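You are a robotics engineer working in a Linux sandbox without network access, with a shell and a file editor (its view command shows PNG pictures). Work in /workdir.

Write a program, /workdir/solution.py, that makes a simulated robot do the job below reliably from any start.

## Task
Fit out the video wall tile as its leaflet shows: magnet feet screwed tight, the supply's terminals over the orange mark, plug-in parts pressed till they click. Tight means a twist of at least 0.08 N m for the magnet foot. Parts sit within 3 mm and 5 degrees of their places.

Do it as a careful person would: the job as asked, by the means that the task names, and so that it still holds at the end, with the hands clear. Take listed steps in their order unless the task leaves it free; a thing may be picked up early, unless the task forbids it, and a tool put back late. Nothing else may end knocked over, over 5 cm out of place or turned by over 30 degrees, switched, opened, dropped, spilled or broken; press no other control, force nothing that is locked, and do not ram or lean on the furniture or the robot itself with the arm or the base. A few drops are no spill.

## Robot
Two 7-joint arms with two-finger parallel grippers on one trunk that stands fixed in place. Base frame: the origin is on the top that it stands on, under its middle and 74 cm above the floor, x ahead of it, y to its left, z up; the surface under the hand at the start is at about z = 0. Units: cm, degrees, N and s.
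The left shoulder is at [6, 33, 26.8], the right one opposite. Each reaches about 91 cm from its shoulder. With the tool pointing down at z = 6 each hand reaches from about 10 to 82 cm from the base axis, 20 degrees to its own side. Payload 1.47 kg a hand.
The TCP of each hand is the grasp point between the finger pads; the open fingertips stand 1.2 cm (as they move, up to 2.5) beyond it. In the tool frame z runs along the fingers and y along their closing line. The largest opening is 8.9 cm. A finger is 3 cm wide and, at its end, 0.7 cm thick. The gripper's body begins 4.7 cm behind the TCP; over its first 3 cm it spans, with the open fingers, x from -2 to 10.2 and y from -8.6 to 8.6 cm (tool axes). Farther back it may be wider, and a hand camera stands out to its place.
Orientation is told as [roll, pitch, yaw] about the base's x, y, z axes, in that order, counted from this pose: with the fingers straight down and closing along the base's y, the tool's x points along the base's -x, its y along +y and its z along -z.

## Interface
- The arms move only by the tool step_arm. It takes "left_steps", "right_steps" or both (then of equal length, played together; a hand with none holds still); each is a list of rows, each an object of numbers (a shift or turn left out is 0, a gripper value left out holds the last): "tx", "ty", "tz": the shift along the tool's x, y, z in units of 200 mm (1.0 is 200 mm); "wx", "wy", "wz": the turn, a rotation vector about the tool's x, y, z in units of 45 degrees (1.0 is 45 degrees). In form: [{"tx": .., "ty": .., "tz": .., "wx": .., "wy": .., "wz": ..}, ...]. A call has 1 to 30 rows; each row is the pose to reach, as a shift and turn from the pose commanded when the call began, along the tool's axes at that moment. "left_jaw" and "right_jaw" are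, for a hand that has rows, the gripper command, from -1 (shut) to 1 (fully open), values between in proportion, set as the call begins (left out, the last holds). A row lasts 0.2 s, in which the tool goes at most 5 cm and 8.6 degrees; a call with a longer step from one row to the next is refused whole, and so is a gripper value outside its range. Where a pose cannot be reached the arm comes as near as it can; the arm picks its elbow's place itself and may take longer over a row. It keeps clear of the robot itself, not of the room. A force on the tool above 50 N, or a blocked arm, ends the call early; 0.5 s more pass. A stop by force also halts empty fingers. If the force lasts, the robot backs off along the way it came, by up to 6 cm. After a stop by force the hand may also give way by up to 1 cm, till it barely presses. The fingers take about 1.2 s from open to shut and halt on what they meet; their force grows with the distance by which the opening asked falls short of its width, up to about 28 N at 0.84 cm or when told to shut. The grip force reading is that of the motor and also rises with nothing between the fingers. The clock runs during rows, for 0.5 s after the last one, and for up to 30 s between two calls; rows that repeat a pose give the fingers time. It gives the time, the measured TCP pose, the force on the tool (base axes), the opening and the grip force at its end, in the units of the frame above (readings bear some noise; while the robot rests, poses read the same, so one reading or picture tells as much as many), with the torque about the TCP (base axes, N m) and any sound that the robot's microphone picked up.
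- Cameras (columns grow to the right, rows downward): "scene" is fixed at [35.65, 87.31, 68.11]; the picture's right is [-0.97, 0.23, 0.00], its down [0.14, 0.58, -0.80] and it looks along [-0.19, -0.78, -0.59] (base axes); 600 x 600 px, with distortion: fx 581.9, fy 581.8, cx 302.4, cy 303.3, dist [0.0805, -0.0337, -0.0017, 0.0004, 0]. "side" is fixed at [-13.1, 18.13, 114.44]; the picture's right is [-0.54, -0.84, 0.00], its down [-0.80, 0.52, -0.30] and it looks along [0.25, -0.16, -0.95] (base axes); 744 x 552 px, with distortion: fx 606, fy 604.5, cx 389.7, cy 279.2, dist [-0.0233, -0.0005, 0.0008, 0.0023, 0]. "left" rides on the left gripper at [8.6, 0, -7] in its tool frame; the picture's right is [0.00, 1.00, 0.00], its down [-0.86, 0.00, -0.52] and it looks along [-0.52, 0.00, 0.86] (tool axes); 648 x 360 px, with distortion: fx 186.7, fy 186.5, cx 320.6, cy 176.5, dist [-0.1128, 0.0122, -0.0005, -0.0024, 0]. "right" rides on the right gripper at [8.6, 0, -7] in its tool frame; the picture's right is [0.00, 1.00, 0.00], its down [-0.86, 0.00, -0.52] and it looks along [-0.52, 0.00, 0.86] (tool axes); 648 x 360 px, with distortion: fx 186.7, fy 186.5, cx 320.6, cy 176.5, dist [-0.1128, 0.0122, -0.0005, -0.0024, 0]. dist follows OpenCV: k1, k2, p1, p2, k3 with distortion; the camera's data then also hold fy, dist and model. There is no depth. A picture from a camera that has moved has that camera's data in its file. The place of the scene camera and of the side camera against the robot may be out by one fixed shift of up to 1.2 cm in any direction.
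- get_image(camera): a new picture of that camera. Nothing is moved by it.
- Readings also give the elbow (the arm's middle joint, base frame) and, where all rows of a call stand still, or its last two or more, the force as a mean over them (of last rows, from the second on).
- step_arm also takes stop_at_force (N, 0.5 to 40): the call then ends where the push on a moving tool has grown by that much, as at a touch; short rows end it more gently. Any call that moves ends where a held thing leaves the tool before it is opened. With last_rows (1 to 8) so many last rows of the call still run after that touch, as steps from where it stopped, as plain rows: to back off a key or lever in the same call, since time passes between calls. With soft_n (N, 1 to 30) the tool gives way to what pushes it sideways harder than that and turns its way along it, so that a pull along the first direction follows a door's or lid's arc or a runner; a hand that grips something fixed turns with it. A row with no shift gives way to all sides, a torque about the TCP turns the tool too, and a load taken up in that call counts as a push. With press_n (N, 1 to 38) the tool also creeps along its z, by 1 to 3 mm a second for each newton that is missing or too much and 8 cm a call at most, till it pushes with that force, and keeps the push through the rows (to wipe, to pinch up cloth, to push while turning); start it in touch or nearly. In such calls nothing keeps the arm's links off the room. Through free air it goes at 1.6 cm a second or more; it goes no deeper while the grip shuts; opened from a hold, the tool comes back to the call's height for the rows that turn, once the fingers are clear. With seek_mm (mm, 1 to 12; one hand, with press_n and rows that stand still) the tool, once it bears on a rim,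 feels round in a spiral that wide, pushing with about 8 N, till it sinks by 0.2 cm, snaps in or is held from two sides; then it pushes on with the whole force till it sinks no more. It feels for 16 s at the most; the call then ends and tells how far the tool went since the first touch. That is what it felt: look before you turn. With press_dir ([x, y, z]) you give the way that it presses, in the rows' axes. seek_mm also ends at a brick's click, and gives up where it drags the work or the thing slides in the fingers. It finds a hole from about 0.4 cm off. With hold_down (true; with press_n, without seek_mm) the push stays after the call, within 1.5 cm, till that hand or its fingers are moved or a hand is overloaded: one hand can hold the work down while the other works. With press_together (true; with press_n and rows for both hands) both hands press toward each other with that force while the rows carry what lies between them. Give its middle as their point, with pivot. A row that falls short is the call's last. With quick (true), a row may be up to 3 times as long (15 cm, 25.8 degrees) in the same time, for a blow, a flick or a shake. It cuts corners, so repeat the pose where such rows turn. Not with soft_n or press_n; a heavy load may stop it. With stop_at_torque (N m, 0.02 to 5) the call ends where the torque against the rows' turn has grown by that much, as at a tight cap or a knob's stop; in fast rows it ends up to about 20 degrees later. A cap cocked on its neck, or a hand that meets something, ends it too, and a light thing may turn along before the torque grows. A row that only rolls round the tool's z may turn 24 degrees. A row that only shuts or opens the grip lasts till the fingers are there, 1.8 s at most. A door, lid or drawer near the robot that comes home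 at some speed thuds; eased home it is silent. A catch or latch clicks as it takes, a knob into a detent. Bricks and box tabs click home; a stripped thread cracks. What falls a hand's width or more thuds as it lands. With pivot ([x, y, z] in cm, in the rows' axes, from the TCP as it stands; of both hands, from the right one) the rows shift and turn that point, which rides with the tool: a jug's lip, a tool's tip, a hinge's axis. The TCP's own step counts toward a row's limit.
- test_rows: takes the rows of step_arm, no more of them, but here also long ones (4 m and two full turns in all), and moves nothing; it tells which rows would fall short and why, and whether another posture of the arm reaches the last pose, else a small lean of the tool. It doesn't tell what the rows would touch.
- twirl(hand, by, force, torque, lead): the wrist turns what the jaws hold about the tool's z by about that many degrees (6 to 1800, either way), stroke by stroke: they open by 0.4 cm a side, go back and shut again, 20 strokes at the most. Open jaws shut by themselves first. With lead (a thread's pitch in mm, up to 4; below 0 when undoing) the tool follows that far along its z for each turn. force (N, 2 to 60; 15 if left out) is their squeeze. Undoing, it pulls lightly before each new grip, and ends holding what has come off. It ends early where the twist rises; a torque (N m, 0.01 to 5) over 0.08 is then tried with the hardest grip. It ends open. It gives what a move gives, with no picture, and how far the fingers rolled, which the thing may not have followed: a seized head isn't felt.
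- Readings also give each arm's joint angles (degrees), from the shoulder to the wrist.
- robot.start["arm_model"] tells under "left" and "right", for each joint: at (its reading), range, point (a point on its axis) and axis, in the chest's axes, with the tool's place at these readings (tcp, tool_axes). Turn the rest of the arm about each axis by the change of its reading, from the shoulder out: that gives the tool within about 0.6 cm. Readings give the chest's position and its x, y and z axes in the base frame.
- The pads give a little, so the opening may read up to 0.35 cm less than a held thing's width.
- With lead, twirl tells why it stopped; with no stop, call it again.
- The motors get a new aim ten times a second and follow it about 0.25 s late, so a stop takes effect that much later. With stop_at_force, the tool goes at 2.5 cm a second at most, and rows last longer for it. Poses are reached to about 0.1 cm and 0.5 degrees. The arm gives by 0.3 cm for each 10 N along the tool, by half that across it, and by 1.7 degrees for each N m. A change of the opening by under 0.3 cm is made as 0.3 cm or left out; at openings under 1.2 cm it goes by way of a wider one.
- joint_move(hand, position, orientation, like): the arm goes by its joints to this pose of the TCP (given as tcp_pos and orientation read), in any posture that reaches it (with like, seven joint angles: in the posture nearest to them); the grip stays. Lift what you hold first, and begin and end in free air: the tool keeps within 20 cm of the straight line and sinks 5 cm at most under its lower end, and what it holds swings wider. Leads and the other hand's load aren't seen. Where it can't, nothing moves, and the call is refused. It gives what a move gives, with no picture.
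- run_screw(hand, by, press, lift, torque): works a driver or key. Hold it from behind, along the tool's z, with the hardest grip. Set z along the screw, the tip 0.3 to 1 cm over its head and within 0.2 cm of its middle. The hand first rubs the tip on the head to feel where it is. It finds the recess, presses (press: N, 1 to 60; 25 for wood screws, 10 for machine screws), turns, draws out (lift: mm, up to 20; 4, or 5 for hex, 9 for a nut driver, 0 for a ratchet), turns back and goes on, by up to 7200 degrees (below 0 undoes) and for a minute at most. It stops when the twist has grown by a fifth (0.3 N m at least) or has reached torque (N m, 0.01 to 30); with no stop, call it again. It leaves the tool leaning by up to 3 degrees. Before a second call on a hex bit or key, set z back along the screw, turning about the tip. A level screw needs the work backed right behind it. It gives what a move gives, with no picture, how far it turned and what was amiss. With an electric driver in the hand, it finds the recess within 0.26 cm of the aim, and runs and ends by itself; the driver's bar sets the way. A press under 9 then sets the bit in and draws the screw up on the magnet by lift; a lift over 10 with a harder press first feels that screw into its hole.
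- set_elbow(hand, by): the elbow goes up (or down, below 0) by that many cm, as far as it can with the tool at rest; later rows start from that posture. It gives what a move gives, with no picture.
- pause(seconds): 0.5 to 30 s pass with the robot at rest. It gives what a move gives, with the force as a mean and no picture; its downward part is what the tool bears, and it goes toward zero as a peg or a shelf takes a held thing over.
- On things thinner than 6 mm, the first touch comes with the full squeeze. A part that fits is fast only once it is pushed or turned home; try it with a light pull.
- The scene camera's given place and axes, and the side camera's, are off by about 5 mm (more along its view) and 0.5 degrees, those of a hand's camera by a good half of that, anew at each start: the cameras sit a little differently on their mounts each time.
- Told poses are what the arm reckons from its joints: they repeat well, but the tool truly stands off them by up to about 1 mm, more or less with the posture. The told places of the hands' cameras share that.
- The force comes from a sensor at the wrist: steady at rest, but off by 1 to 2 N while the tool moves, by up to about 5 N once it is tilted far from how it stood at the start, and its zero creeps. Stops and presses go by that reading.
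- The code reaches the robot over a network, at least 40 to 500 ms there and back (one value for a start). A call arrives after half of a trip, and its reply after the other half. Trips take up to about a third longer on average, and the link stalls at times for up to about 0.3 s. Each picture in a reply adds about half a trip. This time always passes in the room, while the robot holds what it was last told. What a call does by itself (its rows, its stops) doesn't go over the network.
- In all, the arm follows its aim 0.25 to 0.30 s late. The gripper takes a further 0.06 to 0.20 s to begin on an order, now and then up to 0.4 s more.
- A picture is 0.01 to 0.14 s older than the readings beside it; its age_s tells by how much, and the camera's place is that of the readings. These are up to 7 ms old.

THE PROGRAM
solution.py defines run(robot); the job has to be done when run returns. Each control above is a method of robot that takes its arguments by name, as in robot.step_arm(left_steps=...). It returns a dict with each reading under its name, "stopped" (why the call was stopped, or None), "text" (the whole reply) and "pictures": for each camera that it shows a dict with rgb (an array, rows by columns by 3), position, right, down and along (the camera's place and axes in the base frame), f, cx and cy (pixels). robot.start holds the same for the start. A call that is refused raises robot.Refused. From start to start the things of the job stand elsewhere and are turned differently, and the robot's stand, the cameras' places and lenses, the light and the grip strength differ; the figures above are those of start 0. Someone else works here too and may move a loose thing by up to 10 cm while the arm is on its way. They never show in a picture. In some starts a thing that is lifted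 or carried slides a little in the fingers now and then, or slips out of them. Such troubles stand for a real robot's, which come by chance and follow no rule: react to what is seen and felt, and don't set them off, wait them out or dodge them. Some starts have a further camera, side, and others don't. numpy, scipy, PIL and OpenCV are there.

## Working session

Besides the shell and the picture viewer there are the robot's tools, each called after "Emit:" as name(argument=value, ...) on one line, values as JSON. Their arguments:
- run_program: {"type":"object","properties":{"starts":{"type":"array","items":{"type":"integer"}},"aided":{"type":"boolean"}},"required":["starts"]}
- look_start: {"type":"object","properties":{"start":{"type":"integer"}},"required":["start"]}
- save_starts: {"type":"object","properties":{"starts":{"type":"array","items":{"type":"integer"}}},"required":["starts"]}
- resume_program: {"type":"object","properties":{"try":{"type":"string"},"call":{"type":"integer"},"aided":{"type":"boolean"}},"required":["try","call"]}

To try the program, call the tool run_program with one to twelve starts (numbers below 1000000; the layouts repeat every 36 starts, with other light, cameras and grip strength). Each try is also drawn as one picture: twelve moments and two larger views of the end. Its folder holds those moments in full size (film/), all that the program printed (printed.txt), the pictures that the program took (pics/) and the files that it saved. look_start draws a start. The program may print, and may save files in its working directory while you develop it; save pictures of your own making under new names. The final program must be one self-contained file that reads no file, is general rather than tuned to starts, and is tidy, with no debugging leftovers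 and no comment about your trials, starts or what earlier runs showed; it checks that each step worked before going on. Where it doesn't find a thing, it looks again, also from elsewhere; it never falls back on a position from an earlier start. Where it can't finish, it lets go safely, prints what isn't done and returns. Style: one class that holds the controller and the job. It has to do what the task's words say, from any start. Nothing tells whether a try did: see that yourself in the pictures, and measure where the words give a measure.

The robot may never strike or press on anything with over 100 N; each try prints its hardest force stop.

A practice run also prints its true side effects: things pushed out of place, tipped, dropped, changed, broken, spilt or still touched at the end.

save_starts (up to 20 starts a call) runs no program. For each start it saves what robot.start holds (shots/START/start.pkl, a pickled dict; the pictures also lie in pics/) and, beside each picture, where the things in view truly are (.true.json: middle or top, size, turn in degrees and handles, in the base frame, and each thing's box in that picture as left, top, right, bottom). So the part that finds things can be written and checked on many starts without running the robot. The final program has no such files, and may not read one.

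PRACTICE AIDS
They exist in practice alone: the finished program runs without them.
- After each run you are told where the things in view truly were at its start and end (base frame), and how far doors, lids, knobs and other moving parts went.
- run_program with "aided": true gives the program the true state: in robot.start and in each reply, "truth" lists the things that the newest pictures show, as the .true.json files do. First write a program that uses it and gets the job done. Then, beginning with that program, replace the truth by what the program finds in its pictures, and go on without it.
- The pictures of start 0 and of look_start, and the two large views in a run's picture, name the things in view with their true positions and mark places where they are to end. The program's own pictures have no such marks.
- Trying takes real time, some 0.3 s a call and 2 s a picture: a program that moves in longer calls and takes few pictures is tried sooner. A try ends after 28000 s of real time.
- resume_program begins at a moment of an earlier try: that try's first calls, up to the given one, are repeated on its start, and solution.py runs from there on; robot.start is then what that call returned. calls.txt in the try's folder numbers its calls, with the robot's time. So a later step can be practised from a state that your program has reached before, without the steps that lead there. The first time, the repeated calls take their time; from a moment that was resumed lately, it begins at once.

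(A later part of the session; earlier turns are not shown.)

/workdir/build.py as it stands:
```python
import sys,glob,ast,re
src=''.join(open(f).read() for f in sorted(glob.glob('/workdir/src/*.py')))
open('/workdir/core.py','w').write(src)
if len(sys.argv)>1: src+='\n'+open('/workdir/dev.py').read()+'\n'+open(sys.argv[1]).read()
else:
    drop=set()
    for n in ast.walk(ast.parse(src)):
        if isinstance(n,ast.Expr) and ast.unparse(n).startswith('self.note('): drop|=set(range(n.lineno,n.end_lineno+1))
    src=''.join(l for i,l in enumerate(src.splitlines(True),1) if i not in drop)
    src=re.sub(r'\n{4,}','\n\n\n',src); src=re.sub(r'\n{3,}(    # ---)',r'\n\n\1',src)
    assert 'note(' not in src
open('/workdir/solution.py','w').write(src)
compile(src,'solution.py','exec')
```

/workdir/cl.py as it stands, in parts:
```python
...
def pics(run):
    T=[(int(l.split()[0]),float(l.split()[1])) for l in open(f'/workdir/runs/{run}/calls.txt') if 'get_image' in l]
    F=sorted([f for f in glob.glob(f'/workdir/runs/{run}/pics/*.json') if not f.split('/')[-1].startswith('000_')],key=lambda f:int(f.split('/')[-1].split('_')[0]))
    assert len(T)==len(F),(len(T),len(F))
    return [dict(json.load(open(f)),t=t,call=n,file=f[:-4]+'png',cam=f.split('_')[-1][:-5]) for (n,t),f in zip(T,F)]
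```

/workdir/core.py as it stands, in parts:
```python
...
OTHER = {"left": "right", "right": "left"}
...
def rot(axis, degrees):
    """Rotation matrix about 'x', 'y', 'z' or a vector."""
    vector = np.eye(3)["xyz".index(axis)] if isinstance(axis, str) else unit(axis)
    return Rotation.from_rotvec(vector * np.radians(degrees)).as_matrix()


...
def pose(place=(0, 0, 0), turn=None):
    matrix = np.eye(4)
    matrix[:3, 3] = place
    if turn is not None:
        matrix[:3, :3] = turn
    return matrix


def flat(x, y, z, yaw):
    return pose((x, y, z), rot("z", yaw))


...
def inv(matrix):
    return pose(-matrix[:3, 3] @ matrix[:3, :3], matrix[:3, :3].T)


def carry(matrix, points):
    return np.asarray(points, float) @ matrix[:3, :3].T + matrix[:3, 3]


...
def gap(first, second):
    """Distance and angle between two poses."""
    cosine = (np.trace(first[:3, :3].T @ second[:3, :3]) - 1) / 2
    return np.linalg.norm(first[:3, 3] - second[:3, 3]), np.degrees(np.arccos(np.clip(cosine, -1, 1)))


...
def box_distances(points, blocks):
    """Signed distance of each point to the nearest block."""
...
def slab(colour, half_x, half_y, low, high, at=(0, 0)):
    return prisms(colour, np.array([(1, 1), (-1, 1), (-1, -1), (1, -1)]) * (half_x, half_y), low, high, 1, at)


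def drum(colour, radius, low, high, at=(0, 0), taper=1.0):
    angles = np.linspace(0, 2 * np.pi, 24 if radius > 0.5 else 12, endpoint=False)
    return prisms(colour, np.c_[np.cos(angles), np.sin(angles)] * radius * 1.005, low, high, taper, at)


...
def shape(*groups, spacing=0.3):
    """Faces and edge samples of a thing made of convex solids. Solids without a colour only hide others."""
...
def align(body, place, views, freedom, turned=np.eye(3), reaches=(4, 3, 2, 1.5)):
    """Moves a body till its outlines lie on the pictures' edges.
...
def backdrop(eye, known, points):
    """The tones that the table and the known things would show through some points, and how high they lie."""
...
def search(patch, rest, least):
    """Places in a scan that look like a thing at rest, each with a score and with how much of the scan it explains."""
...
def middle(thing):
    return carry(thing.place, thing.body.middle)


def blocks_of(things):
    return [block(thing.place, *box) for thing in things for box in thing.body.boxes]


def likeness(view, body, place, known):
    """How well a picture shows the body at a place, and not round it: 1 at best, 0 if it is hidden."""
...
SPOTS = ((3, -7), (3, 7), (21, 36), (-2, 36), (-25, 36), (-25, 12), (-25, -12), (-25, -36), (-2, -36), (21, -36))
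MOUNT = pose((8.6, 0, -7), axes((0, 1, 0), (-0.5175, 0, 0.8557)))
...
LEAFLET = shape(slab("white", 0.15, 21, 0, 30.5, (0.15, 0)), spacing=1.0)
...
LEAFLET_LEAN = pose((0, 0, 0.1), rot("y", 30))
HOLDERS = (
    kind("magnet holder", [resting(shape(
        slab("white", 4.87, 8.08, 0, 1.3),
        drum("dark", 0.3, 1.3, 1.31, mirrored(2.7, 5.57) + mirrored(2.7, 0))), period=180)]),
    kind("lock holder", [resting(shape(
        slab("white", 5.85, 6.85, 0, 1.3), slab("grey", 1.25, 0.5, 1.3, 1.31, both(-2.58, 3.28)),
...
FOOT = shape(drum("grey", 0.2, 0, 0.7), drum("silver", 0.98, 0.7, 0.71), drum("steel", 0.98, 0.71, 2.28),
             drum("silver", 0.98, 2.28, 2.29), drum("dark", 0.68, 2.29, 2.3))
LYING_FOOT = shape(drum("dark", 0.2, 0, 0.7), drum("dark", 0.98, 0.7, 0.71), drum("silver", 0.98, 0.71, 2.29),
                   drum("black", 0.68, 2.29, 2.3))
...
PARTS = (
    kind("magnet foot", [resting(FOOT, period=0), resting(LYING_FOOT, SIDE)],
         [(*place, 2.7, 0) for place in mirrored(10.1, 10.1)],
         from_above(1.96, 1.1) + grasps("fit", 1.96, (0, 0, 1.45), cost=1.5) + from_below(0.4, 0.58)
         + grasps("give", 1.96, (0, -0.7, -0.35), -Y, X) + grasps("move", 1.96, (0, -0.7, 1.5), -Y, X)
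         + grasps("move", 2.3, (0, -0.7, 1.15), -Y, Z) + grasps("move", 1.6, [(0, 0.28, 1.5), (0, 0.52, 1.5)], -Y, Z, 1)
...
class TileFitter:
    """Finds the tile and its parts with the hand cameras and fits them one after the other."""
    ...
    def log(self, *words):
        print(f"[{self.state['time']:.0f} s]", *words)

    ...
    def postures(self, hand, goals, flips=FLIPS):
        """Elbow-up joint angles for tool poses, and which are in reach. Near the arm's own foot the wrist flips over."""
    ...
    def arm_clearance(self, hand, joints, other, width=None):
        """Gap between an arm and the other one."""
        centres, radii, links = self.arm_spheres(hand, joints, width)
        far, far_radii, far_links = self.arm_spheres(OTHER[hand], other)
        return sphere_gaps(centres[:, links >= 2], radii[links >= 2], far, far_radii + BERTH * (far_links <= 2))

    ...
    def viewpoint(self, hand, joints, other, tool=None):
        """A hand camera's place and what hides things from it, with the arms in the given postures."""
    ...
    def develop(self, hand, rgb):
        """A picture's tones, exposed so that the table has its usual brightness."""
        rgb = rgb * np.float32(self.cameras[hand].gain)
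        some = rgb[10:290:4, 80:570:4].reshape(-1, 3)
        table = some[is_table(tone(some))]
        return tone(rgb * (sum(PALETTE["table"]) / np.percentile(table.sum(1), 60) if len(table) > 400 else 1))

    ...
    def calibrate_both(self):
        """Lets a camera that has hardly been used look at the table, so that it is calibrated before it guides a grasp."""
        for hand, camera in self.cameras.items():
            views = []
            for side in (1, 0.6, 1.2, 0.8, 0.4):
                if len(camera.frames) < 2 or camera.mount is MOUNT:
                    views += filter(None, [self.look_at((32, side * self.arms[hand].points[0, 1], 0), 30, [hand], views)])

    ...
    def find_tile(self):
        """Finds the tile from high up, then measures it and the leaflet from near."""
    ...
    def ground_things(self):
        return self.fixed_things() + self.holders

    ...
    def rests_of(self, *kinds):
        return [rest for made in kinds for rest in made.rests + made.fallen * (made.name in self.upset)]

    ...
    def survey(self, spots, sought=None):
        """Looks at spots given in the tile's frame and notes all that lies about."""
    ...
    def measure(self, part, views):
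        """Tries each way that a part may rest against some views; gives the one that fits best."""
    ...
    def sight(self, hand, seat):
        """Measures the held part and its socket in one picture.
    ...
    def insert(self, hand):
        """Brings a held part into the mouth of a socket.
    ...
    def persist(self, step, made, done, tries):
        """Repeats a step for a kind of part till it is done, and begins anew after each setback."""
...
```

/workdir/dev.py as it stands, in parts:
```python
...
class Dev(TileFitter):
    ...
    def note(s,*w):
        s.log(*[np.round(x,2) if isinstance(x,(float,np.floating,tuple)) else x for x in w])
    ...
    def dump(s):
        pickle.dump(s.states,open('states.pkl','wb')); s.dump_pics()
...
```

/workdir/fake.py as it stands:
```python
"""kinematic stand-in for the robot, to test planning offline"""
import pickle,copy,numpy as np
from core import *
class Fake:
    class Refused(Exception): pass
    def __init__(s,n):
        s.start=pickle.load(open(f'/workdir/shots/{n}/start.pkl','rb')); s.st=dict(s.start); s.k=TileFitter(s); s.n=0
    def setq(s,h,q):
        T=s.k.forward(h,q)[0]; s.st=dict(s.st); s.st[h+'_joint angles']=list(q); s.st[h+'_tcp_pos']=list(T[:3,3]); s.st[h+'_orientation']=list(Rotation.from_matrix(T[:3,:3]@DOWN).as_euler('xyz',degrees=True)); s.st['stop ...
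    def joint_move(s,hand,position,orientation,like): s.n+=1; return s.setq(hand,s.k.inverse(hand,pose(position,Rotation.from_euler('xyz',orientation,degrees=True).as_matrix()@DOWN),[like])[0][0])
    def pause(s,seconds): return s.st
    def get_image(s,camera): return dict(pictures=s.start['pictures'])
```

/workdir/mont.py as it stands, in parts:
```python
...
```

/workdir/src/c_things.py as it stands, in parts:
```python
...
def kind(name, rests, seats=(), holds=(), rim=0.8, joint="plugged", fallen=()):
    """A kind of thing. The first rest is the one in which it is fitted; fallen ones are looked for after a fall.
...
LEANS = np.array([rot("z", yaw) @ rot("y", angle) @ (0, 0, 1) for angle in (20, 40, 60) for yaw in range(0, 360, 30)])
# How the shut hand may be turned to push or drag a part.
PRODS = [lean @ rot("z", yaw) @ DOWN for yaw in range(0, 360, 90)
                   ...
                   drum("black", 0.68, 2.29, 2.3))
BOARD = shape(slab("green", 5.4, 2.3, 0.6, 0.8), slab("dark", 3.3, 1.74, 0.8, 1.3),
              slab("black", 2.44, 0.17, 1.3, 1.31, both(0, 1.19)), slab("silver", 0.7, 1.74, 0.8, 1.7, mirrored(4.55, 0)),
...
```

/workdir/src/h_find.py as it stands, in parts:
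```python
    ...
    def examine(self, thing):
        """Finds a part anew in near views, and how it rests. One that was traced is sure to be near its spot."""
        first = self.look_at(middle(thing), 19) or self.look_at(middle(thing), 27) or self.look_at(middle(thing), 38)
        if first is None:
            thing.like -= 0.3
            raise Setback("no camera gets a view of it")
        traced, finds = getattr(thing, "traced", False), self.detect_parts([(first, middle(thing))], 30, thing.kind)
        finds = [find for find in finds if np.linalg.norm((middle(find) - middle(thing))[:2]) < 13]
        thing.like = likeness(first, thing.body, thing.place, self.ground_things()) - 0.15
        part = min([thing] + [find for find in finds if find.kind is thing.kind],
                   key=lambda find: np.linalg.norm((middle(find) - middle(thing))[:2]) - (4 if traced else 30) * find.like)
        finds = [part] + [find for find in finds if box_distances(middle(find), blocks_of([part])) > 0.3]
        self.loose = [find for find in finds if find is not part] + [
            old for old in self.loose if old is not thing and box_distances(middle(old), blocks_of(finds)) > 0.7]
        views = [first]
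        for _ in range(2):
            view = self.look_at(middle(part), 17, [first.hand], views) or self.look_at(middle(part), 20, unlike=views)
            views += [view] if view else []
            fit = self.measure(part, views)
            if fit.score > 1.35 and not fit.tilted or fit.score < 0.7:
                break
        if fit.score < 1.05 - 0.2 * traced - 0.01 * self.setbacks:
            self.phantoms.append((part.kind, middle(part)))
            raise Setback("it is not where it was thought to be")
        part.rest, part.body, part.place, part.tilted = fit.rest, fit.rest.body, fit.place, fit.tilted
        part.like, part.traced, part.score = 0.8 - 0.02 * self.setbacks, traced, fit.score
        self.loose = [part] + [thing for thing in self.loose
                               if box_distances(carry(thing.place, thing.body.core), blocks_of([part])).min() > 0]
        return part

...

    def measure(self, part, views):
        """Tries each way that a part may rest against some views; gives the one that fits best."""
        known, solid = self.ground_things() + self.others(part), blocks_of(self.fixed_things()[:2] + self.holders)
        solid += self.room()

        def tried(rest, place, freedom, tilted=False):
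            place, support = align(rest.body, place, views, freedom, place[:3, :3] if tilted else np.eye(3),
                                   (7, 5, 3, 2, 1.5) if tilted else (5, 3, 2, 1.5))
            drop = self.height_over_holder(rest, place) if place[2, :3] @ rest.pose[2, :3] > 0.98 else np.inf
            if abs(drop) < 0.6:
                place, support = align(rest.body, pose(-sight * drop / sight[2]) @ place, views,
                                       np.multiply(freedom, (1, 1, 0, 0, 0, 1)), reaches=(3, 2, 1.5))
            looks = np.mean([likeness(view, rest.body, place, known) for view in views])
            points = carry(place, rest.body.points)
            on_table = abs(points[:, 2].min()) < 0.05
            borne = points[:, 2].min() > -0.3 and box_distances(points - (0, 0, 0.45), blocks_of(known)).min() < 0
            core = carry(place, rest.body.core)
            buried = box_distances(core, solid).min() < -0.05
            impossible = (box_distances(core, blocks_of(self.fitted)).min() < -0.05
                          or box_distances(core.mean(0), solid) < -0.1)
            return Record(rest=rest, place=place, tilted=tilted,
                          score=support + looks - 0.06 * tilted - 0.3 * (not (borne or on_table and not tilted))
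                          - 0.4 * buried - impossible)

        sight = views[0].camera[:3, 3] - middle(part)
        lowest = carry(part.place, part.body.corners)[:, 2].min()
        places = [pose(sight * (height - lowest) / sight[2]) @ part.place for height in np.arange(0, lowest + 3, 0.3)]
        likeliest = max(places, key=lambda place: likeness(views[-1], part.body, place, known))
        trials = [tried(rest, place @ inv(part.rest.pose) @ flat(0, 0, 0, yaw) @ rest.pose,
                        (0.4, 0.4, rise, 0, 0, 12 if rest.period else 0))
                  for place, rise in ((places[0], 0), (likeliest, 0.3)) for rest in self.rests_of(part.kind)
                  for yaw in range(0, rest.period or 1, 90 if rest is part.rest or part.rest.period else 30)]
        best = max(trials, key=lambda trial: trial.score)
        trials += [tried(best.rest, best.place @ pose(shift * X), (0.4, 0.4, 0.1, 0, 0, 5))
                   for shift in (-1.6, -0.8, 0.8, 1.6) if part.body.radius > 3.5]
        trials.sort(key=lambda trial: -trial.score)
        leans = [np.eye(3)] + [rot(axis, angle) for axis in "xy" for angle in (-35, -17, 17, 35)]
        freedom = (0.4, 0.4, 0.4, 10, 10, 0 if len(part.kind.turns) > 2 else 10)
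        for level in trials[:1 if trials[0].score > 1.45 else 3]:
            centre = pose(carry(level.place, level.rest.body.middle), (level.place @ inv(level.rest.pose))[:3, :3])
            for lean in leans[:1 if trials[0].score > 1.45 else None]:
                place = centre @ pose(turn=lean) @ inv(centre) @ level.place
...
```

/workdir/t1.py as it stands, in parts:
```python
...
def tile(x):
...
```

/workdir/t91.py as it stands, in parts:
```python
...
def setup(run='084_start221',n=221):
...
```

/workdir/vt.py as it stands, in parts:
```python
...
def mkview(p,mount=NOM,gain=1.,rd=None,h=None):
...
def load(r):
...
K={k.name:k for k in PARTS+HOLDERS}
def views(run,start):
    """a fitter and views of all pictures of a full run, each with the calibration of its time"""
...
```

View /workdir/v/a.png

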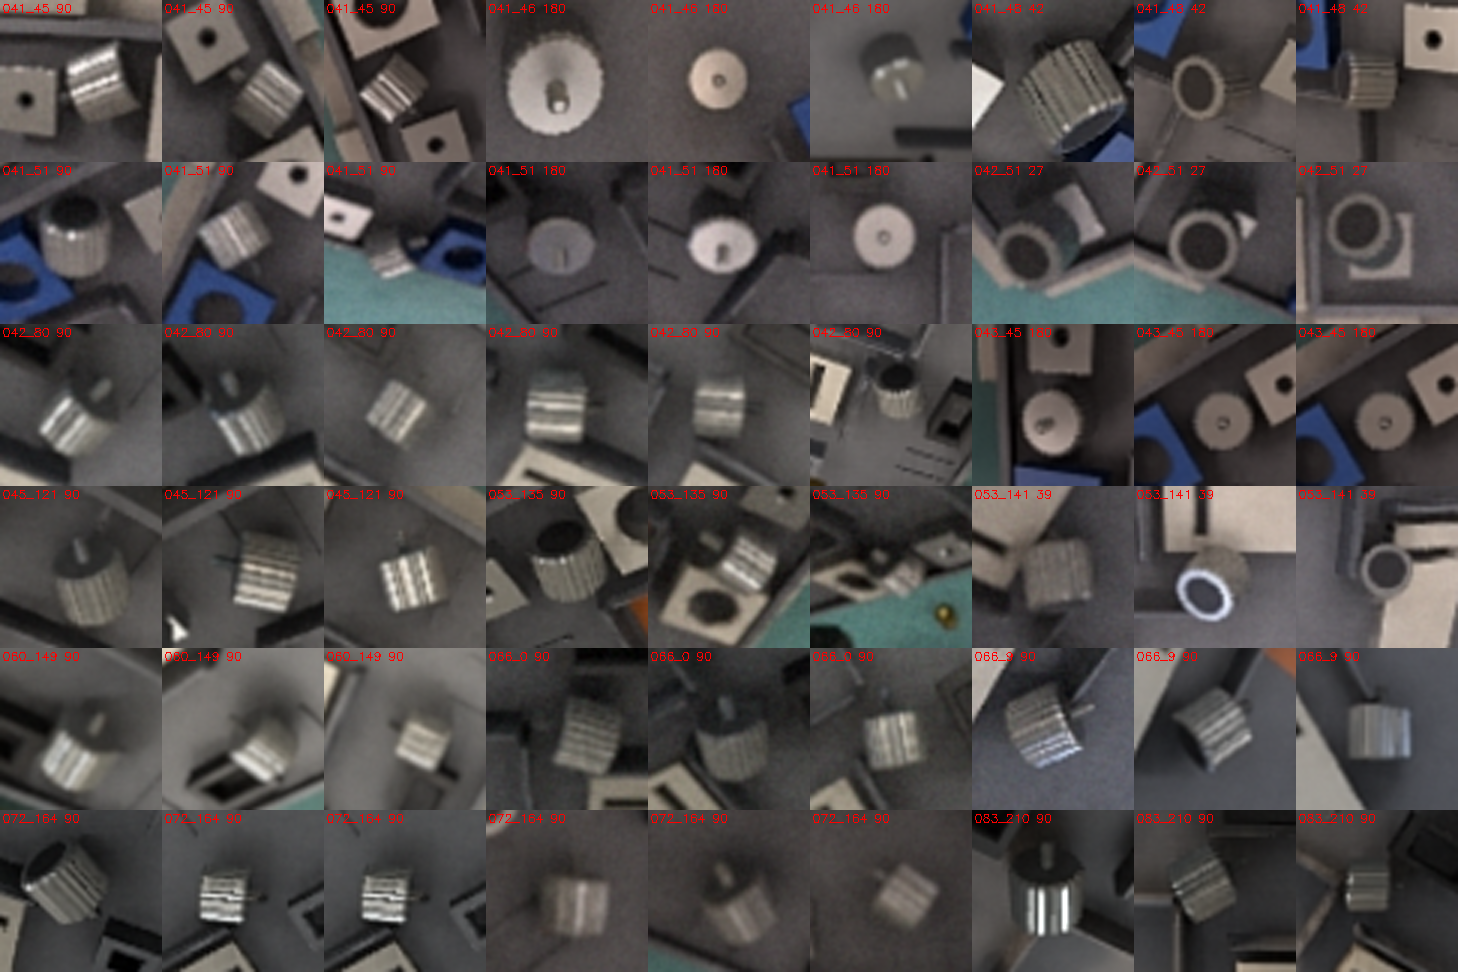

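```bash
cd /workdir; export OMP_NUM_THREADS=1 OPENBLAS_NUM_THREADS=1; cp -r src src_bak12; cat > t94.py <<'E'
"""builds cases: (name, true centre, true tilt or None for a phantom, tile, leaflet, fitted, views)"""
from vt import *
import re,t91
k,view=t91.setup(); made=PARTS[0]; C=[]
fit=[k.tile@s for s in made.seats if np.linalg.norm((k.tile@s)[:2,3]-(46.6,-29.1))>1]
for pair in ((45,46),(71,72),(73,74),(109,110)): C.append(('221_%d'%pair[0],np.array([45.5,-24,4.1]),138,k.tile,k.leaflet,fit,[],[view(i) for i in pair]))
def mk(p):
    v=mkview(p,p['mount']); k.cameras[v.hand].gain=p['gain']; v.tones=k.develop(v.hand,cv2.GaussianBlur(np.float32(p['rgb']),(0,0),.5)); v.screens.append((LEAFLET,p['leaflet']@LEAFLET_LEAN)); return v
R=pickle.load(open('ontile.pkl','rb')); G={}
for r in R: G.setdefault((r[0],tuple(np.round(r[4]))),[]).append(r)
for g,v in G.items():
    v=[r for r in v if r[3]=='examine']; n=0; last=-9
    for a,b in zip(v,v[1:]):
        if b[1]==a[1]+1 and n<2 and a[1]>last+1:
            n+=1; last=a[1]; p=a[7]
            C.append((g[0][:3]+'_'+g[0][9:]+'_%d'%a[2],a[4],a[5],p['tile'],p['leaflet'],[T for _,T in p['fitted']],p['holders'],[mk(dict(r[7],rgb=cv2.imdecode(r[7]['rgb'],1))) for r in (a,b)]))
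# phantoms
for run in sorted(glob.glob('runs/07[2-9]*/log.txt')+glob.glob('runs/08*/log.txt')):
    L=open(run).read().splitlines(); P=None
    for i,l in enumerate(L):
        if l.endswith('magnet foot: it is not where it was thought to be'):
            j=max(j for j in range(i) if '] -- ' in L[j]); pics=[int(x.split()[2]) for x in L[j:i] if '] pic ' in x]; m=[x for x in L[j:i] if 'measured' in x]
            if len(pics)<2 or not m: continue
            c=np.array(re.search(r'measured \d \[(.*?)\]',m[0]).group(1).split(),float); P=P or load(run.split('/')[1]); p=P[pics[0]]
            if any(t['name']=='magnet foot' and np.linalg.norm((t['centre']-c)[:2])<2.5 for t in p['truth']): continue
            C.append((run[5:8]+'_'+run.split('/')[1][9:]+'_'+l.split()[0][1:-1],c,None,p['tile'],p['leaflet'],[T for _,T in p['fitted']],p['holders'],[mk(P[n]) for n in pics[:2]]))
print(len(C),sum(c[2] is None for c in C)); pickle.dump(C,open('cases94.pkl','wb'))
E
time python3 t94.py; cat > t95.py <<'E'
from vt import *
from fake import Fake
C=pickle.load(open('cases94.pkl','rb')); k=TileFitter(Fake(5)); k.note=lambda *a:0; made=PARTS[0]; k.upset=[made.name]; rng=np.random.default_rng(0)
def load_case(c):
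    name,true,tilt,k.tile,k.leaflet,fit,hold,V=c
    k.fitted=[Record(kind=made,body=made.body,seat=min(made.seats,key=lambda s:gap(k.tile@s,T)[0]),place=T) for T in fit]
    k.holders=[Record(kind=h,body=h.body,place=T) for n,T in hold for h in HOLDERS if h.name==n]
    rng=np.random.default_rng(int(abs(true[0])*100)); rest=k.rests_of(made)[rng.integers(4)]; xy=true[:2]+rng.normal(size=2)*.3
    ground=backdrop(np.r_[xy,50],k.ground_things(),np.array([[*xy,0]]))[1][0]; ground=min(ground,2.4)
    return Record(kind=made,rest=rest,body=rest.body,place=flat(*xy,ground,rng.uniform(0,360))@rest.pose,like=1,traced=True),V
if __name__=='__main__':
    real=[c for c in C if c[2] is not None]; ph=[c for c in C if c[2] is None][::3]
    for c in real+ph:
        part,V=load_case(c); t=time.time(); f=k.measure(part,V)
        if c[2] is None: print(c[0],round(f.score,2),end='; ')
        else: print(c[0],c[2],'score',round(f.score,2),'err',(carry(f.place,FOOT.middle)-c[1]).round(1),'tilt',round(np.degrees(np.arccos(f.place[2,2].clip(-1,1)))),round(time.time()-t))
E
time python3 t95.py
```

```text
83 51
221_45 138 score 0.63 err [-0.6  0.2 -0.7] tilt 42 2
221_71 138 score 0.15 err [0.4 0.4 2.6] tilt 30 3
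221_73 138 score 0.16 err [-0.2  0.4  2.2] tilt 0 2
221_109 138 score 0.16 err [0.4 0.4 2.7] tilt 30 2
041_45_658 90 score 1.42 err [-0.3  0.7 -0.1] tilt 90 3
041_46_623 180 score 1.03 err [ 0.1 -0.1 -0.1] tilt 180 3
041_46_1054 180 score 0.44 err [-0.  -0.1 -0.6] tilt 160 3
041_48_114 42 score 0.66 err [-0.1  0.   0.1] tilt 39 3
041_48_1094 42 score 0.67 err [-0.5 -0.3  0.2] tilt 122 3
041_51_153 90 score 1.44 err [-0.6  0.2 -0.1] tilt 84 2
041_51_514 90 score 1.17 err [-0.7  0.3 -0.1] tilt 86 3
041_51_548 180 score 1.35 err [-0.1  0.1 -0.3] tilt 180 3
042_51_632 27 score 1.3 err [-0.1  0.2 -0. ] tilt 29 5
042_80_1283 90 score 1.19 err [ 0.2 -0.1 -0.1] tilt 90 5
042_80_1446 90 score 1.19 err [ 0.2 -0.1 -0.1] tilt 90 4
042_80_1721 90 score 1.12 err [ 0.3 -0.4  0.4] tilt 94 2
042_80_1860 90 score 0.67 err [-0.4 -0.2  1.3] tilt 108 2
043_45_462 180 score 1.47 err [ 0.  0. -0.] tilt 180 2
045_121_920 90 score 1.25 err [ 0.1 -0.  -0.1] tilt 90 2
053_135_1233 90 score 1.31 err [-0.1  0.  -0.1] tilt 86 4
053_135_1419 90 score 1.48 err [-0.7  0.2 -0.2] tilt 90 3
053_141_642 39 score 0.89 err [ 0.1  0.  -0. ] tilt 38 2
053_141_905 39 score 1.06 err [-0. -0. -0.] tilt 40 3
060_149_909 90 score 1.18 err [ 0. -0.  0.] tilt 90 5
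060_149_931 90 score 1.31 err [ 0.1 -0.1 -0.2] tilt 90 4
066_0_711 90 score 1.0 err [0.2 0.3 0.1] tilt 90 3
066_9_1133 90 score 1.06 err [-0.  -0.3 -0.1] tilt 101 3
066_9_1148 90 score 1.38 err [-0.1 -0.1 -0. ] tilt 87 2
072_164_500 90 score 1.2 err [-0.1  0.  -0.1] tilt 87 3
072_164_976 90 score 1.25 err [ 0.1 -0.1 -0.1] tilt 90 4
083_210_891 90 score 0.75 err [-0.2 -0.   0.6] tilt 58 3
083_210_909 90 score 0.34 err [ 0.3 -0.8  2.4] tilt 99 3
072_164_508 0.27; 079_186_999 0.42; 079_186_1106 0.46; 079_186_1218 0.57; 079_186_1268 0.72; 079_186_1421 0.49; 079_186_1552 0.82; 079_186_1609 0.56; 080_186_1354 0.72; 080_186_1484 0.49; 080_186_1650 0.62; 081_186_1263 0.04; 083_208_882 0.6; 083_210_1028 0.42; 083_210_1072 0.39; 083_210_1190 0.12; 083_210_1406 0.76; 
real	0m10.845s
user	0m9.679s
sys	0m1.043s

real	2m23.926s
user	2m13.468s
sys	0m10.367s
```

```bash
cd /workdir; export OMP_NUM_THREADS=1 OPENBLAS_NUM_THREADS=1; cat > t96.py <<'E'
from t95 import *
DARK=shape(drum("silver", 0.2, 0, 0.7), drum("silver", 0.98, 0.7, 0.71), drum("dark", 0.98, 0.71, 2.28), drum("silver", 0.98, 2.28, 2.29), drum("dark", 0.68, 2.29, 2.3))
WST=shape(drum("white", 0.2, 0, 0.7), drum("silver", 0.98, 0.7, 0.71), drum("dark", 0.98, 0.71, 2.28), drum("silver", 0.98, 2.28, 2.29), drum("dark", 0.68, 2.29, 2.3))
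TURNS=[rot('z',yaw)@rot('y',t) for t in range(0,181,30) for yaw in np.linspace(0,360,1+int(9*np.sin(np.radians(t))),endpoint=False)]
def wide(part,V,body):
    known=k.ground_things(); solid=[b for b in blocks_of(known) if box_distances(middle(part),[b])<6]; eye=V[0].camera[:3,3]; sight=eye-middle(part); out=[]
    ray=middle(part)+np.outer(np.arange(0.9,6,.15)-middle(part)[2],sight/sight[2])
    for R in TURNS:
        pts=(body.points[::2]-body.middle)@R.T; free=box_distances(ray[:,None]+pts,solid).min(1)>-.2
        c=ray[len(free)-np.argmin(free[::-1])] if not free.all() else ray[0]
        T,s=align(body,pose(c-R@body.middle,R),V,(.4,.4,.4,10,10,0),R,(7,5,3,2,1.5)); l=np.mean([likeness(v,body,T,known) for v in V])
        d=box_distances(carry(T,body.points),solid).min(); out.append((s+l-.3*(d>.45)-.4*(box_distances(carry(T,body.core),solid).min()<-.05),T))
    return max(out,key=lambda o:o[0])
print(len(TURNS))
sel=[c for c in C if c[0] in '221_45 221_71 221_73 221_109 041_46_1054 041_48_114 041_48_1094 042_80_1860 053_141_642 083_210_891 083_210_909'.split()]
ph=[c for c in C if c[2] is None and max(abs(carry(inv(c[3]),c[1])[:2]))<14][:7]
for c in sel+ph:
    part,V=load_case(c); t=time.time(); print(c[0],c[2],end=' ')
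    for body in (LYING_FOOT,DARK,WST):
        s,T=wide(part,V,body); print('|',round(s,2),(carry(T,FOOT.middle)-c[1]).round(1),round(np.degrees(np.arccos(T[2,2].clip(-1,1)))),end=' ')
    print(round(time.time()-t))
E
time python3 t96.py
```

```text
38
221_45 138 | 0.83 [0.  0.5 0.2] 136 | 1.06 [-0.1 -0.  -0.1] 140 | 1.02 [-0.1 -0.  -0.1] 141 8
221_71 138 | 0.81 [-0.4  0.5 -0.1] 115 | 0.99 [-0.2 -0.1 -0.1] 142 | 1.01 [-0.2 -0.1 -0.1] 142 5
221_73 138 | 0.83 [-0.2  0.5  0.4] 138 | 1.12 [-0.2 -0.  -0.1] 145 | 1.1 [-0.2 -0.  -0. ] 137 5
221_109 138 | 0.84 [-0.6  0.2 -0.3] 117 | 1.04 [-0.2  0.1 -0.1] 146 | 1.06 [-0.2 -0.  -0.1] 143 5
041_46_1054 180 | 1.08 [-0.2 -0.  -0.7] 82 | 1.49 [ 0.1  0.  -0.2] 178 | 1.4 [ 0.1  0.  -0.2] 177 5
041_48_114 42 | 0.99 [-0.1  0.   0.1] 41 | 0.96 [-0.1  0.   0. ] 39 | 0.95 [-0.1  0.   0.1] 39 5
041_48_1094 42 | 1.07 [ 0.  -0.1 -0. ] 41 | 1.02 [ 0.  -0.1 -0. ] 39 | 1.02 [ 0.  -0.1 -0. ] 39 5
042_80_1860 90 | 1.18 [ 0.  -0.2 -0.2] 92 | 1.05 [-0.4  0.1  0.9] 118 | 1.05 [ 0.3 -0.4 -0.1] 104 5
053_141_642 39 | 1.18 [ 0.1  0.  -0. ] 40 | 1.31 [ 0.  0. -0.] 38 | 1.32 [ 0.1  0.  -0. ] 38 5
083_210_891 90 | 1.11 [-0.1 -0.1 -0.3] 85 | 1.08 [-0.3 -0.1  0.3] 162 | 0.85 [-0.2  0.3 -0.5] 27 5
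083_210_909 90 | 1.06 [-0.2  0.  -0.3] 89 | 0.8 [-0.2  0.2 -0.6] 34 | 0.81 [-0.2  0.2 -0.6] 32 5
072_164_508 None | 0.72 [ 0.2  0.3 -0.5] 127 | 0.81 [ 0.8 -0.1 -1.3] 106 | 0.76 [ 0.8 -0.1 -1.3] 106 5
079_186_965 None | 0.76 [-0.6 -0.1 -1.6] 84 | 0.83 [-0.5 -0.1 -1.9] 178 | 0.74 [-0.5 -0.1 -1.9] 177 5
079_186_1249 None | 0.77 [-0.1  0.   1. ] 85 | 0.4 [ 0.1 -0.2  1.6] 118 | 0.43 [-0.1 -0.1  2.3] 161 5
080_186_1529 None | 0.52 [-0.6  1.  -0.5] 89 | 0.54 [-0.3  1.2 -1.4] 79 | 0.54 [-0.3  1.2 -1.4] 79 6
083_210_1014 None | 0.61 [-0.4 -0.  -0. ] 93 | 0.65 [-0.3  0.2  0.1] 165 | 0.6 [-0.4 -0.  -0.1] 161 5
083_210_1058 None | 0.57 [0.2 0.3 1.2] 82 | 0.55 [-0.5  0.2  1.5] 99 | 0.54 [-0.5  0.2  1.4] 97 5
083_210_1178 None | 0.62 [0.7 0.  0.1] 100 | 0.57 [ 0.6 -0.3  0.6] 172 | 0.54 [ 0.7 -0.3  0.7] 172 5
real	1m33.508s
user	1m26.311s
sys	0m7.090s
```

```bash
cd /workdir; export OMP_NUM_THREADS=1 OPENBLAS_NUM_THREADS=1; cat ed.py; cat > e8.py <<'E'
from ed import *
import re
def rep(f,a,b):
    s=open('src/'+f).read(); assert s.count(a)==1,(f,a,s.count(a)); open('src/'+f,'w').write(s.replace(a,b))
rep('c_things.py','''BOARD = shape(slab("green"''','''SHADED_FOOT = shape(drum("silver", 0.2, 0, 0.7), drum("silver", 0.98, 0.7, 0.71), drum("dark", 0.98, 0.71, 2.28),
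                    drum("silver", 0.98, 2.28, 2.29), drum("dark", 0.68, 2.29, 2.3))
BOARD = shape(slab("green"''')
rep('c_things.py','''# How the shut hand may be turned''','''# Turns that point the axis of a round part every way.
TUMBLES = [rot("z", yaw) @ rot("x", angle) for angle in range(0, 181, 30)
           for yaw in np.linspace(0, 360, 1 + int(9 * np.sin(np.radians(angle))), endpoint=False)]
# How the shut hand may be turned''')
s=open('src/h_find.py').read()
a=s.index('        def tried(rest, place, freedom, tilted=False):'); b=s.index('        sight = views[0].camera')
t=s[a:b].replace('rest.body','body').replace('tilted=False):\n','tilted=False, body=None):\n            body = body or rest.body\n').replace('Record(rest=rest, place=place','Record(rest=rest, body=body, place=place')
open('src/h_find.py','w').write(s[:a]+t+s[b:])
rep('h_find.py','fit.rest, fit.rest.body, fit.place','fit.rest, fit.body, fit.place')
rep('h_find.py','''        best = max(trials, key=lambda trial: trial.score)
        self.note("measured"''','''        if len(part.kind.turns) > 2 and part.kind.name in self.upset and max(trial.score for trial in trials) < 1.15:
            # The look of a foot's shiny side depends on what it mirrors.
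            bodies = (LYING_FOOT, SHADED_FOOT) if part.kind.joint == "screwed" else (part.body,)
            trials += [tried(rest, place, freedom, True, body)
                       for rest, place in self.tumbles(part, sight, solid) for body in bodies]
        best = max(trials, key=lambda trial: trial.score)
        self.note("measured"''')
rep('h_find.py','''    def measure(self, part, views):''','''    def tumbles(self, part, sight, solid):
        """Poses of a round part, turned every way and let down along a line of sight till something bears it.

        Each comes with the rest that is most like it.
        """
        body, centre = part.body, middle(part)
        line = centre + np.outer(np.arange(6, 0, -0.15) - centre[2], sight / sight[2])
        solid = [item for item in solid if box_distances(centre, [item]) < 6]
        for turn in TUMBLES:
            points = line[:, None] + (body.points[::2] - body.middle) @ turn.T
            free = np.minimum(box_distances(points, solid), points[..., 2]).min(1) > -0.2
            yield (min(self.rests_of(part.kind), key=lambda rest: abs(rest.pose[2, 2] - turn[2, 2])),
                   pose(line[max(free.argmin() - 1, 0)] - turn @ body.middle, turn))

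    def measure(self, part, views):''')
E
python3 e8.py; diff -r src_bak12 src | grep '^>' | awk 'length>126'; sed -i 's/\[::3\]//' t95.py; time python3 t95.py
```

```text
def sub(p,a,b,n=1):
    p='/workdir/src/'+p+'.py' if '.' not in p else p
    s=open(p).read(); assert s.count(a)>=1,(p,a); open(p,'w').write(s.replace(a,b) if n==0 else s.replace(a,b,n))
def cut(p,a,b,new):
    p='/workdir/src/'+p+'.py' if '.' not in p else p
    s=open(p).read(); i=s.index(a); j=s.index(b,i) if b else len(s); open(p,'w').write(s[:i]+new+s[j:])
221_45 138 score 1.0 err [-0.1 -0.  -0.1] tilt 140 6
221_71 138 score 0.98 err [-0.2  0.  -0.1] tilt 141 6
221_73 138 score 1.03 err [-0.3 -0.  -0.2] tilt 150 5
221_109 138 score 0.97 err [-0.2  0.1 -0.1] tilt 146 5
041_45_658 90 score 1.42 err [-0.3  0.7 -0.1] tilt 90 4
041_46_623 180 score 1.39 err [ 0.1 -0.1 -0.1] tilt 178 7
041_46_1054 180 score 1.44 err [ 0.1  0.  -0.2] tilt 178 7
041_48_114 42 score 0.92 err [-0.1  0.   0.1] tilt 43 8
041_48_1094 42 score 1.01 err [ 0.  -0.1 -0. ] tilt 41 9
041_51_153 90 score 1.44 err [-0.6  0.2 -0.1] tilt 84 3
041_51_514 90 score 1.17 err [-0.7  0.3 -0.1] tilt 86 3
041_51_548 180 score 1.35 err [-0.1  0.1 -0.3] tilt 180 5
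042_51_632 27 score 1.3 err [-0.1  0.2 -0. ] tilt 29 5
042_80_1283 90 score 1.19 err [ 0.2 -0.1 -0.1] tilt 90 5
042_80_1446 90 score 1.19 err [ 0.2 -0.1 -0.1] tilt 90 5
042_80_1721 90 score 1.24 err [ 0.3 -0.4 -0.4] tilt 93 9
042_80_1860 90 score 1.22 err [-0.1 -0.1 -0.2] tilt 86 9
043_45_462 180 score 1.47 err [ 0.  0. -0.] tilt 180 4
045_121_920 90 score 1.25 err [ 0.1 -0.  -0.1] tilt 90 3
053_135_1233 90 score 1.31 err [-0.1  0.  -0.1] tilt 86 5
053_135_1419 90 score 1.48 err [-0.7  0.2 -0.2] tilt 90 4
053_141_642 39 score 1.26 err [ 0.1  0.  -0. ] tilt 38 7
053_141_905 39 score 1.08 err [-0. -0. -0.] tilt 41 6
060_149_909 90 score 1.18 err [ 0. -0.  0.] tilt 90 4
060_149_931 90 score 1.31 err [ 0.1 -0.1 -0.2] tilt 90 4
066_0_711 90 score 1.0 err [0.2 0.3 0.1] tilt 90 6
066_9_1133 90 score 1.45 err [-0.  -0.1 -0.1] tilt 89 6
066_9_1148 90 score 1.38 err [-0.1 -0.1 -0. ] tilt 87 2
072_164_500 90 score 1.2 err [-0.1  0.  -0.1] tilt 87 2
072_164_976 90 score 1.25 err [ 0.1 -0.1 -0.1] tilt 90 3
083_210_891 90 score 1.05 err [ 0.  -0.1 -0.2] tilt 91 6
083_210_909 90 score 0.99 err [-0.1  0.  -0.1] tilt 91 6
072_164_508 0.61; 079_186_965 0.88; 079_186_983 0.58; 079_186_999 0.42; 079_186_1012 0.61; 079_186_1090 0.03; 079_186_1106 0.46; 079_186_1120 0.18; 079_186_1131 0.53; 079_186_1218 0.57; 079_186_1237 0.44; 079_186_1249 0.76; 079_186_1268 0.72; 079_186_1282 0.3; 079_186_1409 0.08; 079_186_1421 0.49; 079_186_1433 0.34; 079_186_1445 0.25; 079_186_1552 0.82; 079_186_1575 0.63; 079_186_1594 0.46; 079_186_1609 0.56; 080_186_1091 0.04; 080_186_1159 0.05; 080_186_1354 0.72; 080_186_1369 0.45; 080_186_1384 0.25; 080_186_1484 0.49; 080_186_1529 0.43; 080_186_1631 0.53; 080_186_1650 0.62; 081_186_1082 0.03; 081_186_1143 0.04; 081_186_1263 0.04; 081_186_1274 0.41; 082_202_478 0.04;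 083_208_882 0.6; 083_210_933 0.5; 083_210_1014 0.61; 083_210_1028 0.42; 083_210_1045 0.51; 083_210_1058 0.54; 083_210_1072 0.39; 083_210_1148 0.27; 083_210_1178 0.54; 083_210_1190 0.46; 083_210_1204 0.59; 083_210_1387 0.71; 083_210_1406 0.76; 083_210_1418 0.47; 083_210_1431 0.49; 
real	6m56.182s
user	6m34.030s
sys	0m21.915s
```

```bash
cd /workdir; export OMP_NUM_THREADS=1 OPENBLAS_NUM_THREADS=1; cat > t97.py <<'E'
from vt import *
from fake import Fake
import re
k=TileFitter(Fake(5)); C=[]; K={m.name:m for m in PARTS}; total=0
def mk(p):
    v=mkview(p,p['mount']); k.cameras[v.hand].gain=p['gain']; v.tones=k.develop(v.hand,cv2.GaussianBlur(np.float32(p['rgb']),(0,0),.5)); v.screens.append((LEAFLET,p['leaflet']@LEAFLET_LEAN)); v.rgb=None; return v
for run in sorted(glob.glob('runs/07[2-9]*/log.txt')+glob.glob('runs/08[0-3]*/log.txt')):
    L=open(run).read().splitlines(); P=None
    for i,l in enumerate(L):
        m=re.search(r'measured (\d) \[(.*?)\] \[ *([-\d.]+)',l)
        if not m or i<2 or '] pic ' not in L[i-1] or '] pic ' not in L[i-2]: continue
        total+=1
        if not 0.7<float(m.group(3))<1.15: continue
        c=np.array(m.group(2).split(),float); pics=[int(x.split()[2]) for x in L[i-2:i]]; P=P or load(run.split('/')[1]); p=P[pics[0]]
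        t=min(p['truth'],key=lambda t:np.linalg.norm((t['centre']-c)[:2]))
        if np.linalg.norm((t['centre']-c)[:2])>1.5 or t['name'] not in K or len(K[t['name']].turns)<3: continue
        C.append((run[5:8]+'_'+run.split('/')[1][9:]+'_'+l.split()[0][1:-1],t,c,int(m.group(1)),float(m.group(3)),p['tile'],p['leaflet'],p['fitted'],p['holders'],[mk(P[n]) for n in pics]))
print(total,len(C)); pickle.dump(C,open('cases97.pkl','wb'))
E
python3 t97.py; cat > t98.py <<'E'
from vt import *
from fake import Fake
C=pickle.load(open('cases97.pkl','rb')); k=TileFitter(Fake(5)); k.note=lambda *a:0; K={m.name:m for m in PARTS}; tum=k.tumbles
for name,t,c,ri,sc,k.tile,k.leaflet,fit,hold,V in C:
    made=K[t['name']]; k.upset=[made.name]
    k.fitted=[Record(kind=K[n],body=K[n].body,seat=min(K[n].seats,key=lambda s:gap(k.tile@s,T)[0]),place=T) for n,T in fit]
    k.holders=[Record(kind=h,body=h.body,place=T) for n,T in hold for h in HOLDERS if h.name==n]
    rest=k.rests_of(made)[ri]; T=flat(0,0,0,t['yaw'])@rest.pose; T[:3,3]+=c-carry(T,rest.body.middle); low=carry(T,rest.body.corners)[:,2].min(); T[2,3]-=low if low<.5 else 0
    print(name,made.name[:9],t['tilt'],sc,end=' ')
    for f in (lambda *a:[],tum):
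        k.tumbles=f; r=k.measure(Record(kind=made,rest=rest,body=rest.body,place=T,like=1),V)
        print('|',round(r.score,2),(carry(r.place,made.body.middle)-t['centre']).round(1),round(np.degrees(np.arccos(r.place[2,2].clip(-1,1)))),'T'*r.tilted,end=' ')
    print()
E
time python3 t98.py
```

```text
1331 5
079_186_1037 magnet fo 41 1.11 | 1.1 [0.  0.  0.1] 42  | 1.1 [0.  0.  0.1] 42  
080_186_1105 magnet fo 42 1.05 | 1.35 [-0.  -0.   0.1] 42  | 1.35 [-0.  -0.   0.1] 42  
080_186_1323 magnet fo 0 0.71 | 0.28 [ 0.  -0.1 -0.1] 0  | 0.28 [ 0.  -0.1 -0.1] 0  
083_208_894 magnet fo 90 1.08 | 1.09 [ 0.1 -0.  -0. ] 90  | 1.09 [ 0.1 -0.  -0. ] 90  
083_210_1282 magnet fo 90 1.06 | 1.12 [-0.7 -0.4 -0. ] 90  | 1.12 [-0.7 -0.4 -0. ] 90  
real	0m40.411s
user	0m37.810s
sys	0m2.584s
```

```bash
cd /workdir; awk '$2>1066 && $2<1081' runs/084_start221/calls.txt; cat > job3.py <<'E'
def run(robot):
    import sys; sys.path.insert(0,'/workdir')
    from cl import pics
    s=Dev(robot); made=PARTS[0]
    try:
        s.find_tile()
        s.fitted=[Record(kind=made,rest=made.rests[0],body=made.body,seat=t,place=s.tile@t) for t in made.seats if np.linalg.norm((s.tile@t)[:2,3]-(46.6,-29.1))>1]
        s.survey(SPOTS); s.calibrate_both(); s.album=[]
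        for p,spot in zip(pics('084_start221')[4:14],SPOTS):
            h=p['cam']; T=pose(p['position'],Rotation.from_matrix(np.array([p['right'],p['down'],p['along']]).T).as_matrix())@inv(MOUNT)
            q=s.postures(h,T)[0][0]; H=s.homes[OTHER[h]]; v=s.viewpoint(h,q,H[int(s.arm_clearance(h,q,H[0])[0]<5)],T)
            v.rgb=cv2.GaussianBlur(np.float32(cv2.imread(p['file'])[...,::-1]),(0,0),.5); s.album.append((v,carry(s.tile,(*spot,0))))
        s.loose=[t for t in s.loose if t.kind is not made]; s.upset=[made.name]
        s.persist(s.advance,made,lambda _:len(s.fitted)>3,14)
    except Exception:
        import traceback; s.log(traceback.format_exc()); print('EXC')
    s.dump()
E
python3 build.py job3.py
```

```text
363 1068.4 s twirl
364 1069.5 s step_arm
365 1071.2 s step_arm
366 1073.7 s step_arm
367 1076.3 s joint_move
368 1078.8 s step_arm
369 1080.0 s pause
370 1080.1 s get_image
```

Emit:
resume_program(try="084_start221", call=365, aided=true)

```text
start 221: the program ran to its end; ended at 1593 s after 217 calls; force stops 0; side effects: none; picture: runs/085_start221/film.png
truly, at the start (base frame, cm): power supply middle [40.2, -59.0, 1.5], turned 163.0 degrees; hub cover middle [38.7, -41.7, 1.5], turned -87.0 degrees; magnet foot middle [16.1, 14.0, 1.2], turned 54.0 degrees; magnet foot middle [30.0, 21.6, 1.2], turned 78.0 degrees; magnet foot middle [13.3, -5.6, 1.2], turned 123.0 degrees; magnet foot middle [17.2, -11.9, 1.2], turned 13.0 degrees; locating pin middle [15.8, -17.1, 0.7], turned 9.0 degrees; locating pin middle [36.2, -1.2, 0.7], turned -75.0 degrees; side lock middle [43.8, -2.0, 0.8], turned 176.0 degrees; side lock middle [56.3, 20.6, 0.8], turned 161.0 degrees; power inlet middle [15.3, -44.7, 1.4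], turned -113.0 degrees; power outlet middle [47.5, -38.9, 1.4], turned 127.0 degrees; carrying handle middle [59.7, 8.6, 0.7], turned 139.0 degrees; hub board middle [30.6, -43.3, 0.9], turned 89.0 degrees; receiving card middle [17.0, -64.4, 0.8], turned -136.0 degrees; video wall tile middle [36.5, -19.0, 2.2], turned -90.0 degrees
truly, at the end (base frame, cm): power supply middle [40.2, -59.0, 1.5], turned 163.0 degrees; hub cover middle [38.7, -41.7, 1.5], turned -87.0 degrees; magnet foot middle [46.5, -29.1, 3.9], turned 108.0 degrees; magnet foot middle [46.6, -8.9, 3.9], turned 55.0 degrees; magnet foot middle [26.4, -8.8, 3.9], turned 65.0 degrees; magnet foot middle [26.3, -29.0, 3.9], turned -74.0 degrees; locating pin middle [15.8, -17.1, 0.7], turned 9.0 degrees; locating pin middle [36.2, -1.2, 0.7], turned -75.0 degrees; side lock middle [43.8, -2.0, 0.8], turned 176.0 degrees; side lock middle [56.3, 20.6, 0.8], turned 161.0 degrees; power inlet middle [15.3, -44.7, 1.4], turned -113.0 degrees; power outlet middle [47.5, -38.9, 1.4], turned 127.0 degrees; carrying handle middle [59.7, 8.6, 0.7], turned 139.0 degrees; hub board middle [30.6, -43.3, 0.9], turned 89.0 degrees; receiving card middle [17.0, -64.4, 0.8], turned -136.0 degrees; video wall tile middle [36.5, -18.9, 2.2], turned -90.0 degrees
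```

```bash
cd /workdir; grep -vE "^\[[0-9]+\] (pic|--)" runs/085_start221/log.txt | cut -c1-170 | head -50
```

```text
[1235] traced [ 45.5  -24.4    3.4    0.94] [ 27.3  -27.4    6.1    0.56]
[1235] magnet foot: it had to be searched for
[1246] measured 2 [ 45.4  -24.     3.98] [0.96 0.92 0.92] TILTED 142.48
[1255] measured 1 [ 45.36 -23.99   3.99] [0.88 0.87 0.84] TILTED 138.08
[1280] take left give 1.96 3.46 [0.05 1.78] 0.36 0.42 3.64
[1280] magnet foot: it is no longer where it was
[1291] measured 2 [ 45.39 -23.96   3.96] [1.01 1.   0.96] TILTED 139.5
[1301] measured 2 [ 45.4  -23.95   3.97] [0.88 0.87 0.87] TILTED 140.38
[1318] take left move 1.96 3.46 [0.1 0. ] 0.53 0.27 1.72
[1329] road 7 [137. 140. 147. 159. 169. 180.] [8. 8. 7. 7. 7. 7.] [8. 8. 8. 7. 7. 7. 7.]
[1348] sidestep left 3.33 3.38
[1362] measured 2 [16.   -8.14  1.15] [1.45 1.24 1.18]  180.0
[1370] take left give 0.4 1.9 [0.06 0.  ] 0.85 0.56 0.0
[1381] road 8 [169. 157. 142. 128. 115. 102.  90.] [ 8.  8.  8.  7.  7.  9. 15.] [6. 8. 8. 8. 7. 7. 9. 9.]
[1400] TRUE left [-0.14  0.03  0.06] tilt 91 90.0
[1402] TRUE left [-0.14  0.03  0.08] tilt 91 90.0
[1402] meet [0.08 0.12] [-0.07 -0.    0.02] 6.66 [46.66  1.8  15.03]
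[1418] road 8 [82. 73. 62. 60. 60. 60. 60.  0.] [11. 10.  9.  8.  6.  7.  7.  9.] [12. 11. 10.  9.  7.  6.  5.  5.]
[1433] TRUE right [-0.   -0.02  0.05] tilt 1 0.0
[1433] in hand [-0.02 -0.  ] 2.27 0.74 0.76
[1439] rim 0.01
[1444] probe [0. 0.] [ 0.02 -0.01] 0.24 0.24
[1591] turned 2145.0 the twist at the wrist rose to the torque asked for 
[1591] at [-0.03 -0.16  0.01]
[1593] magnet foot fitted
```

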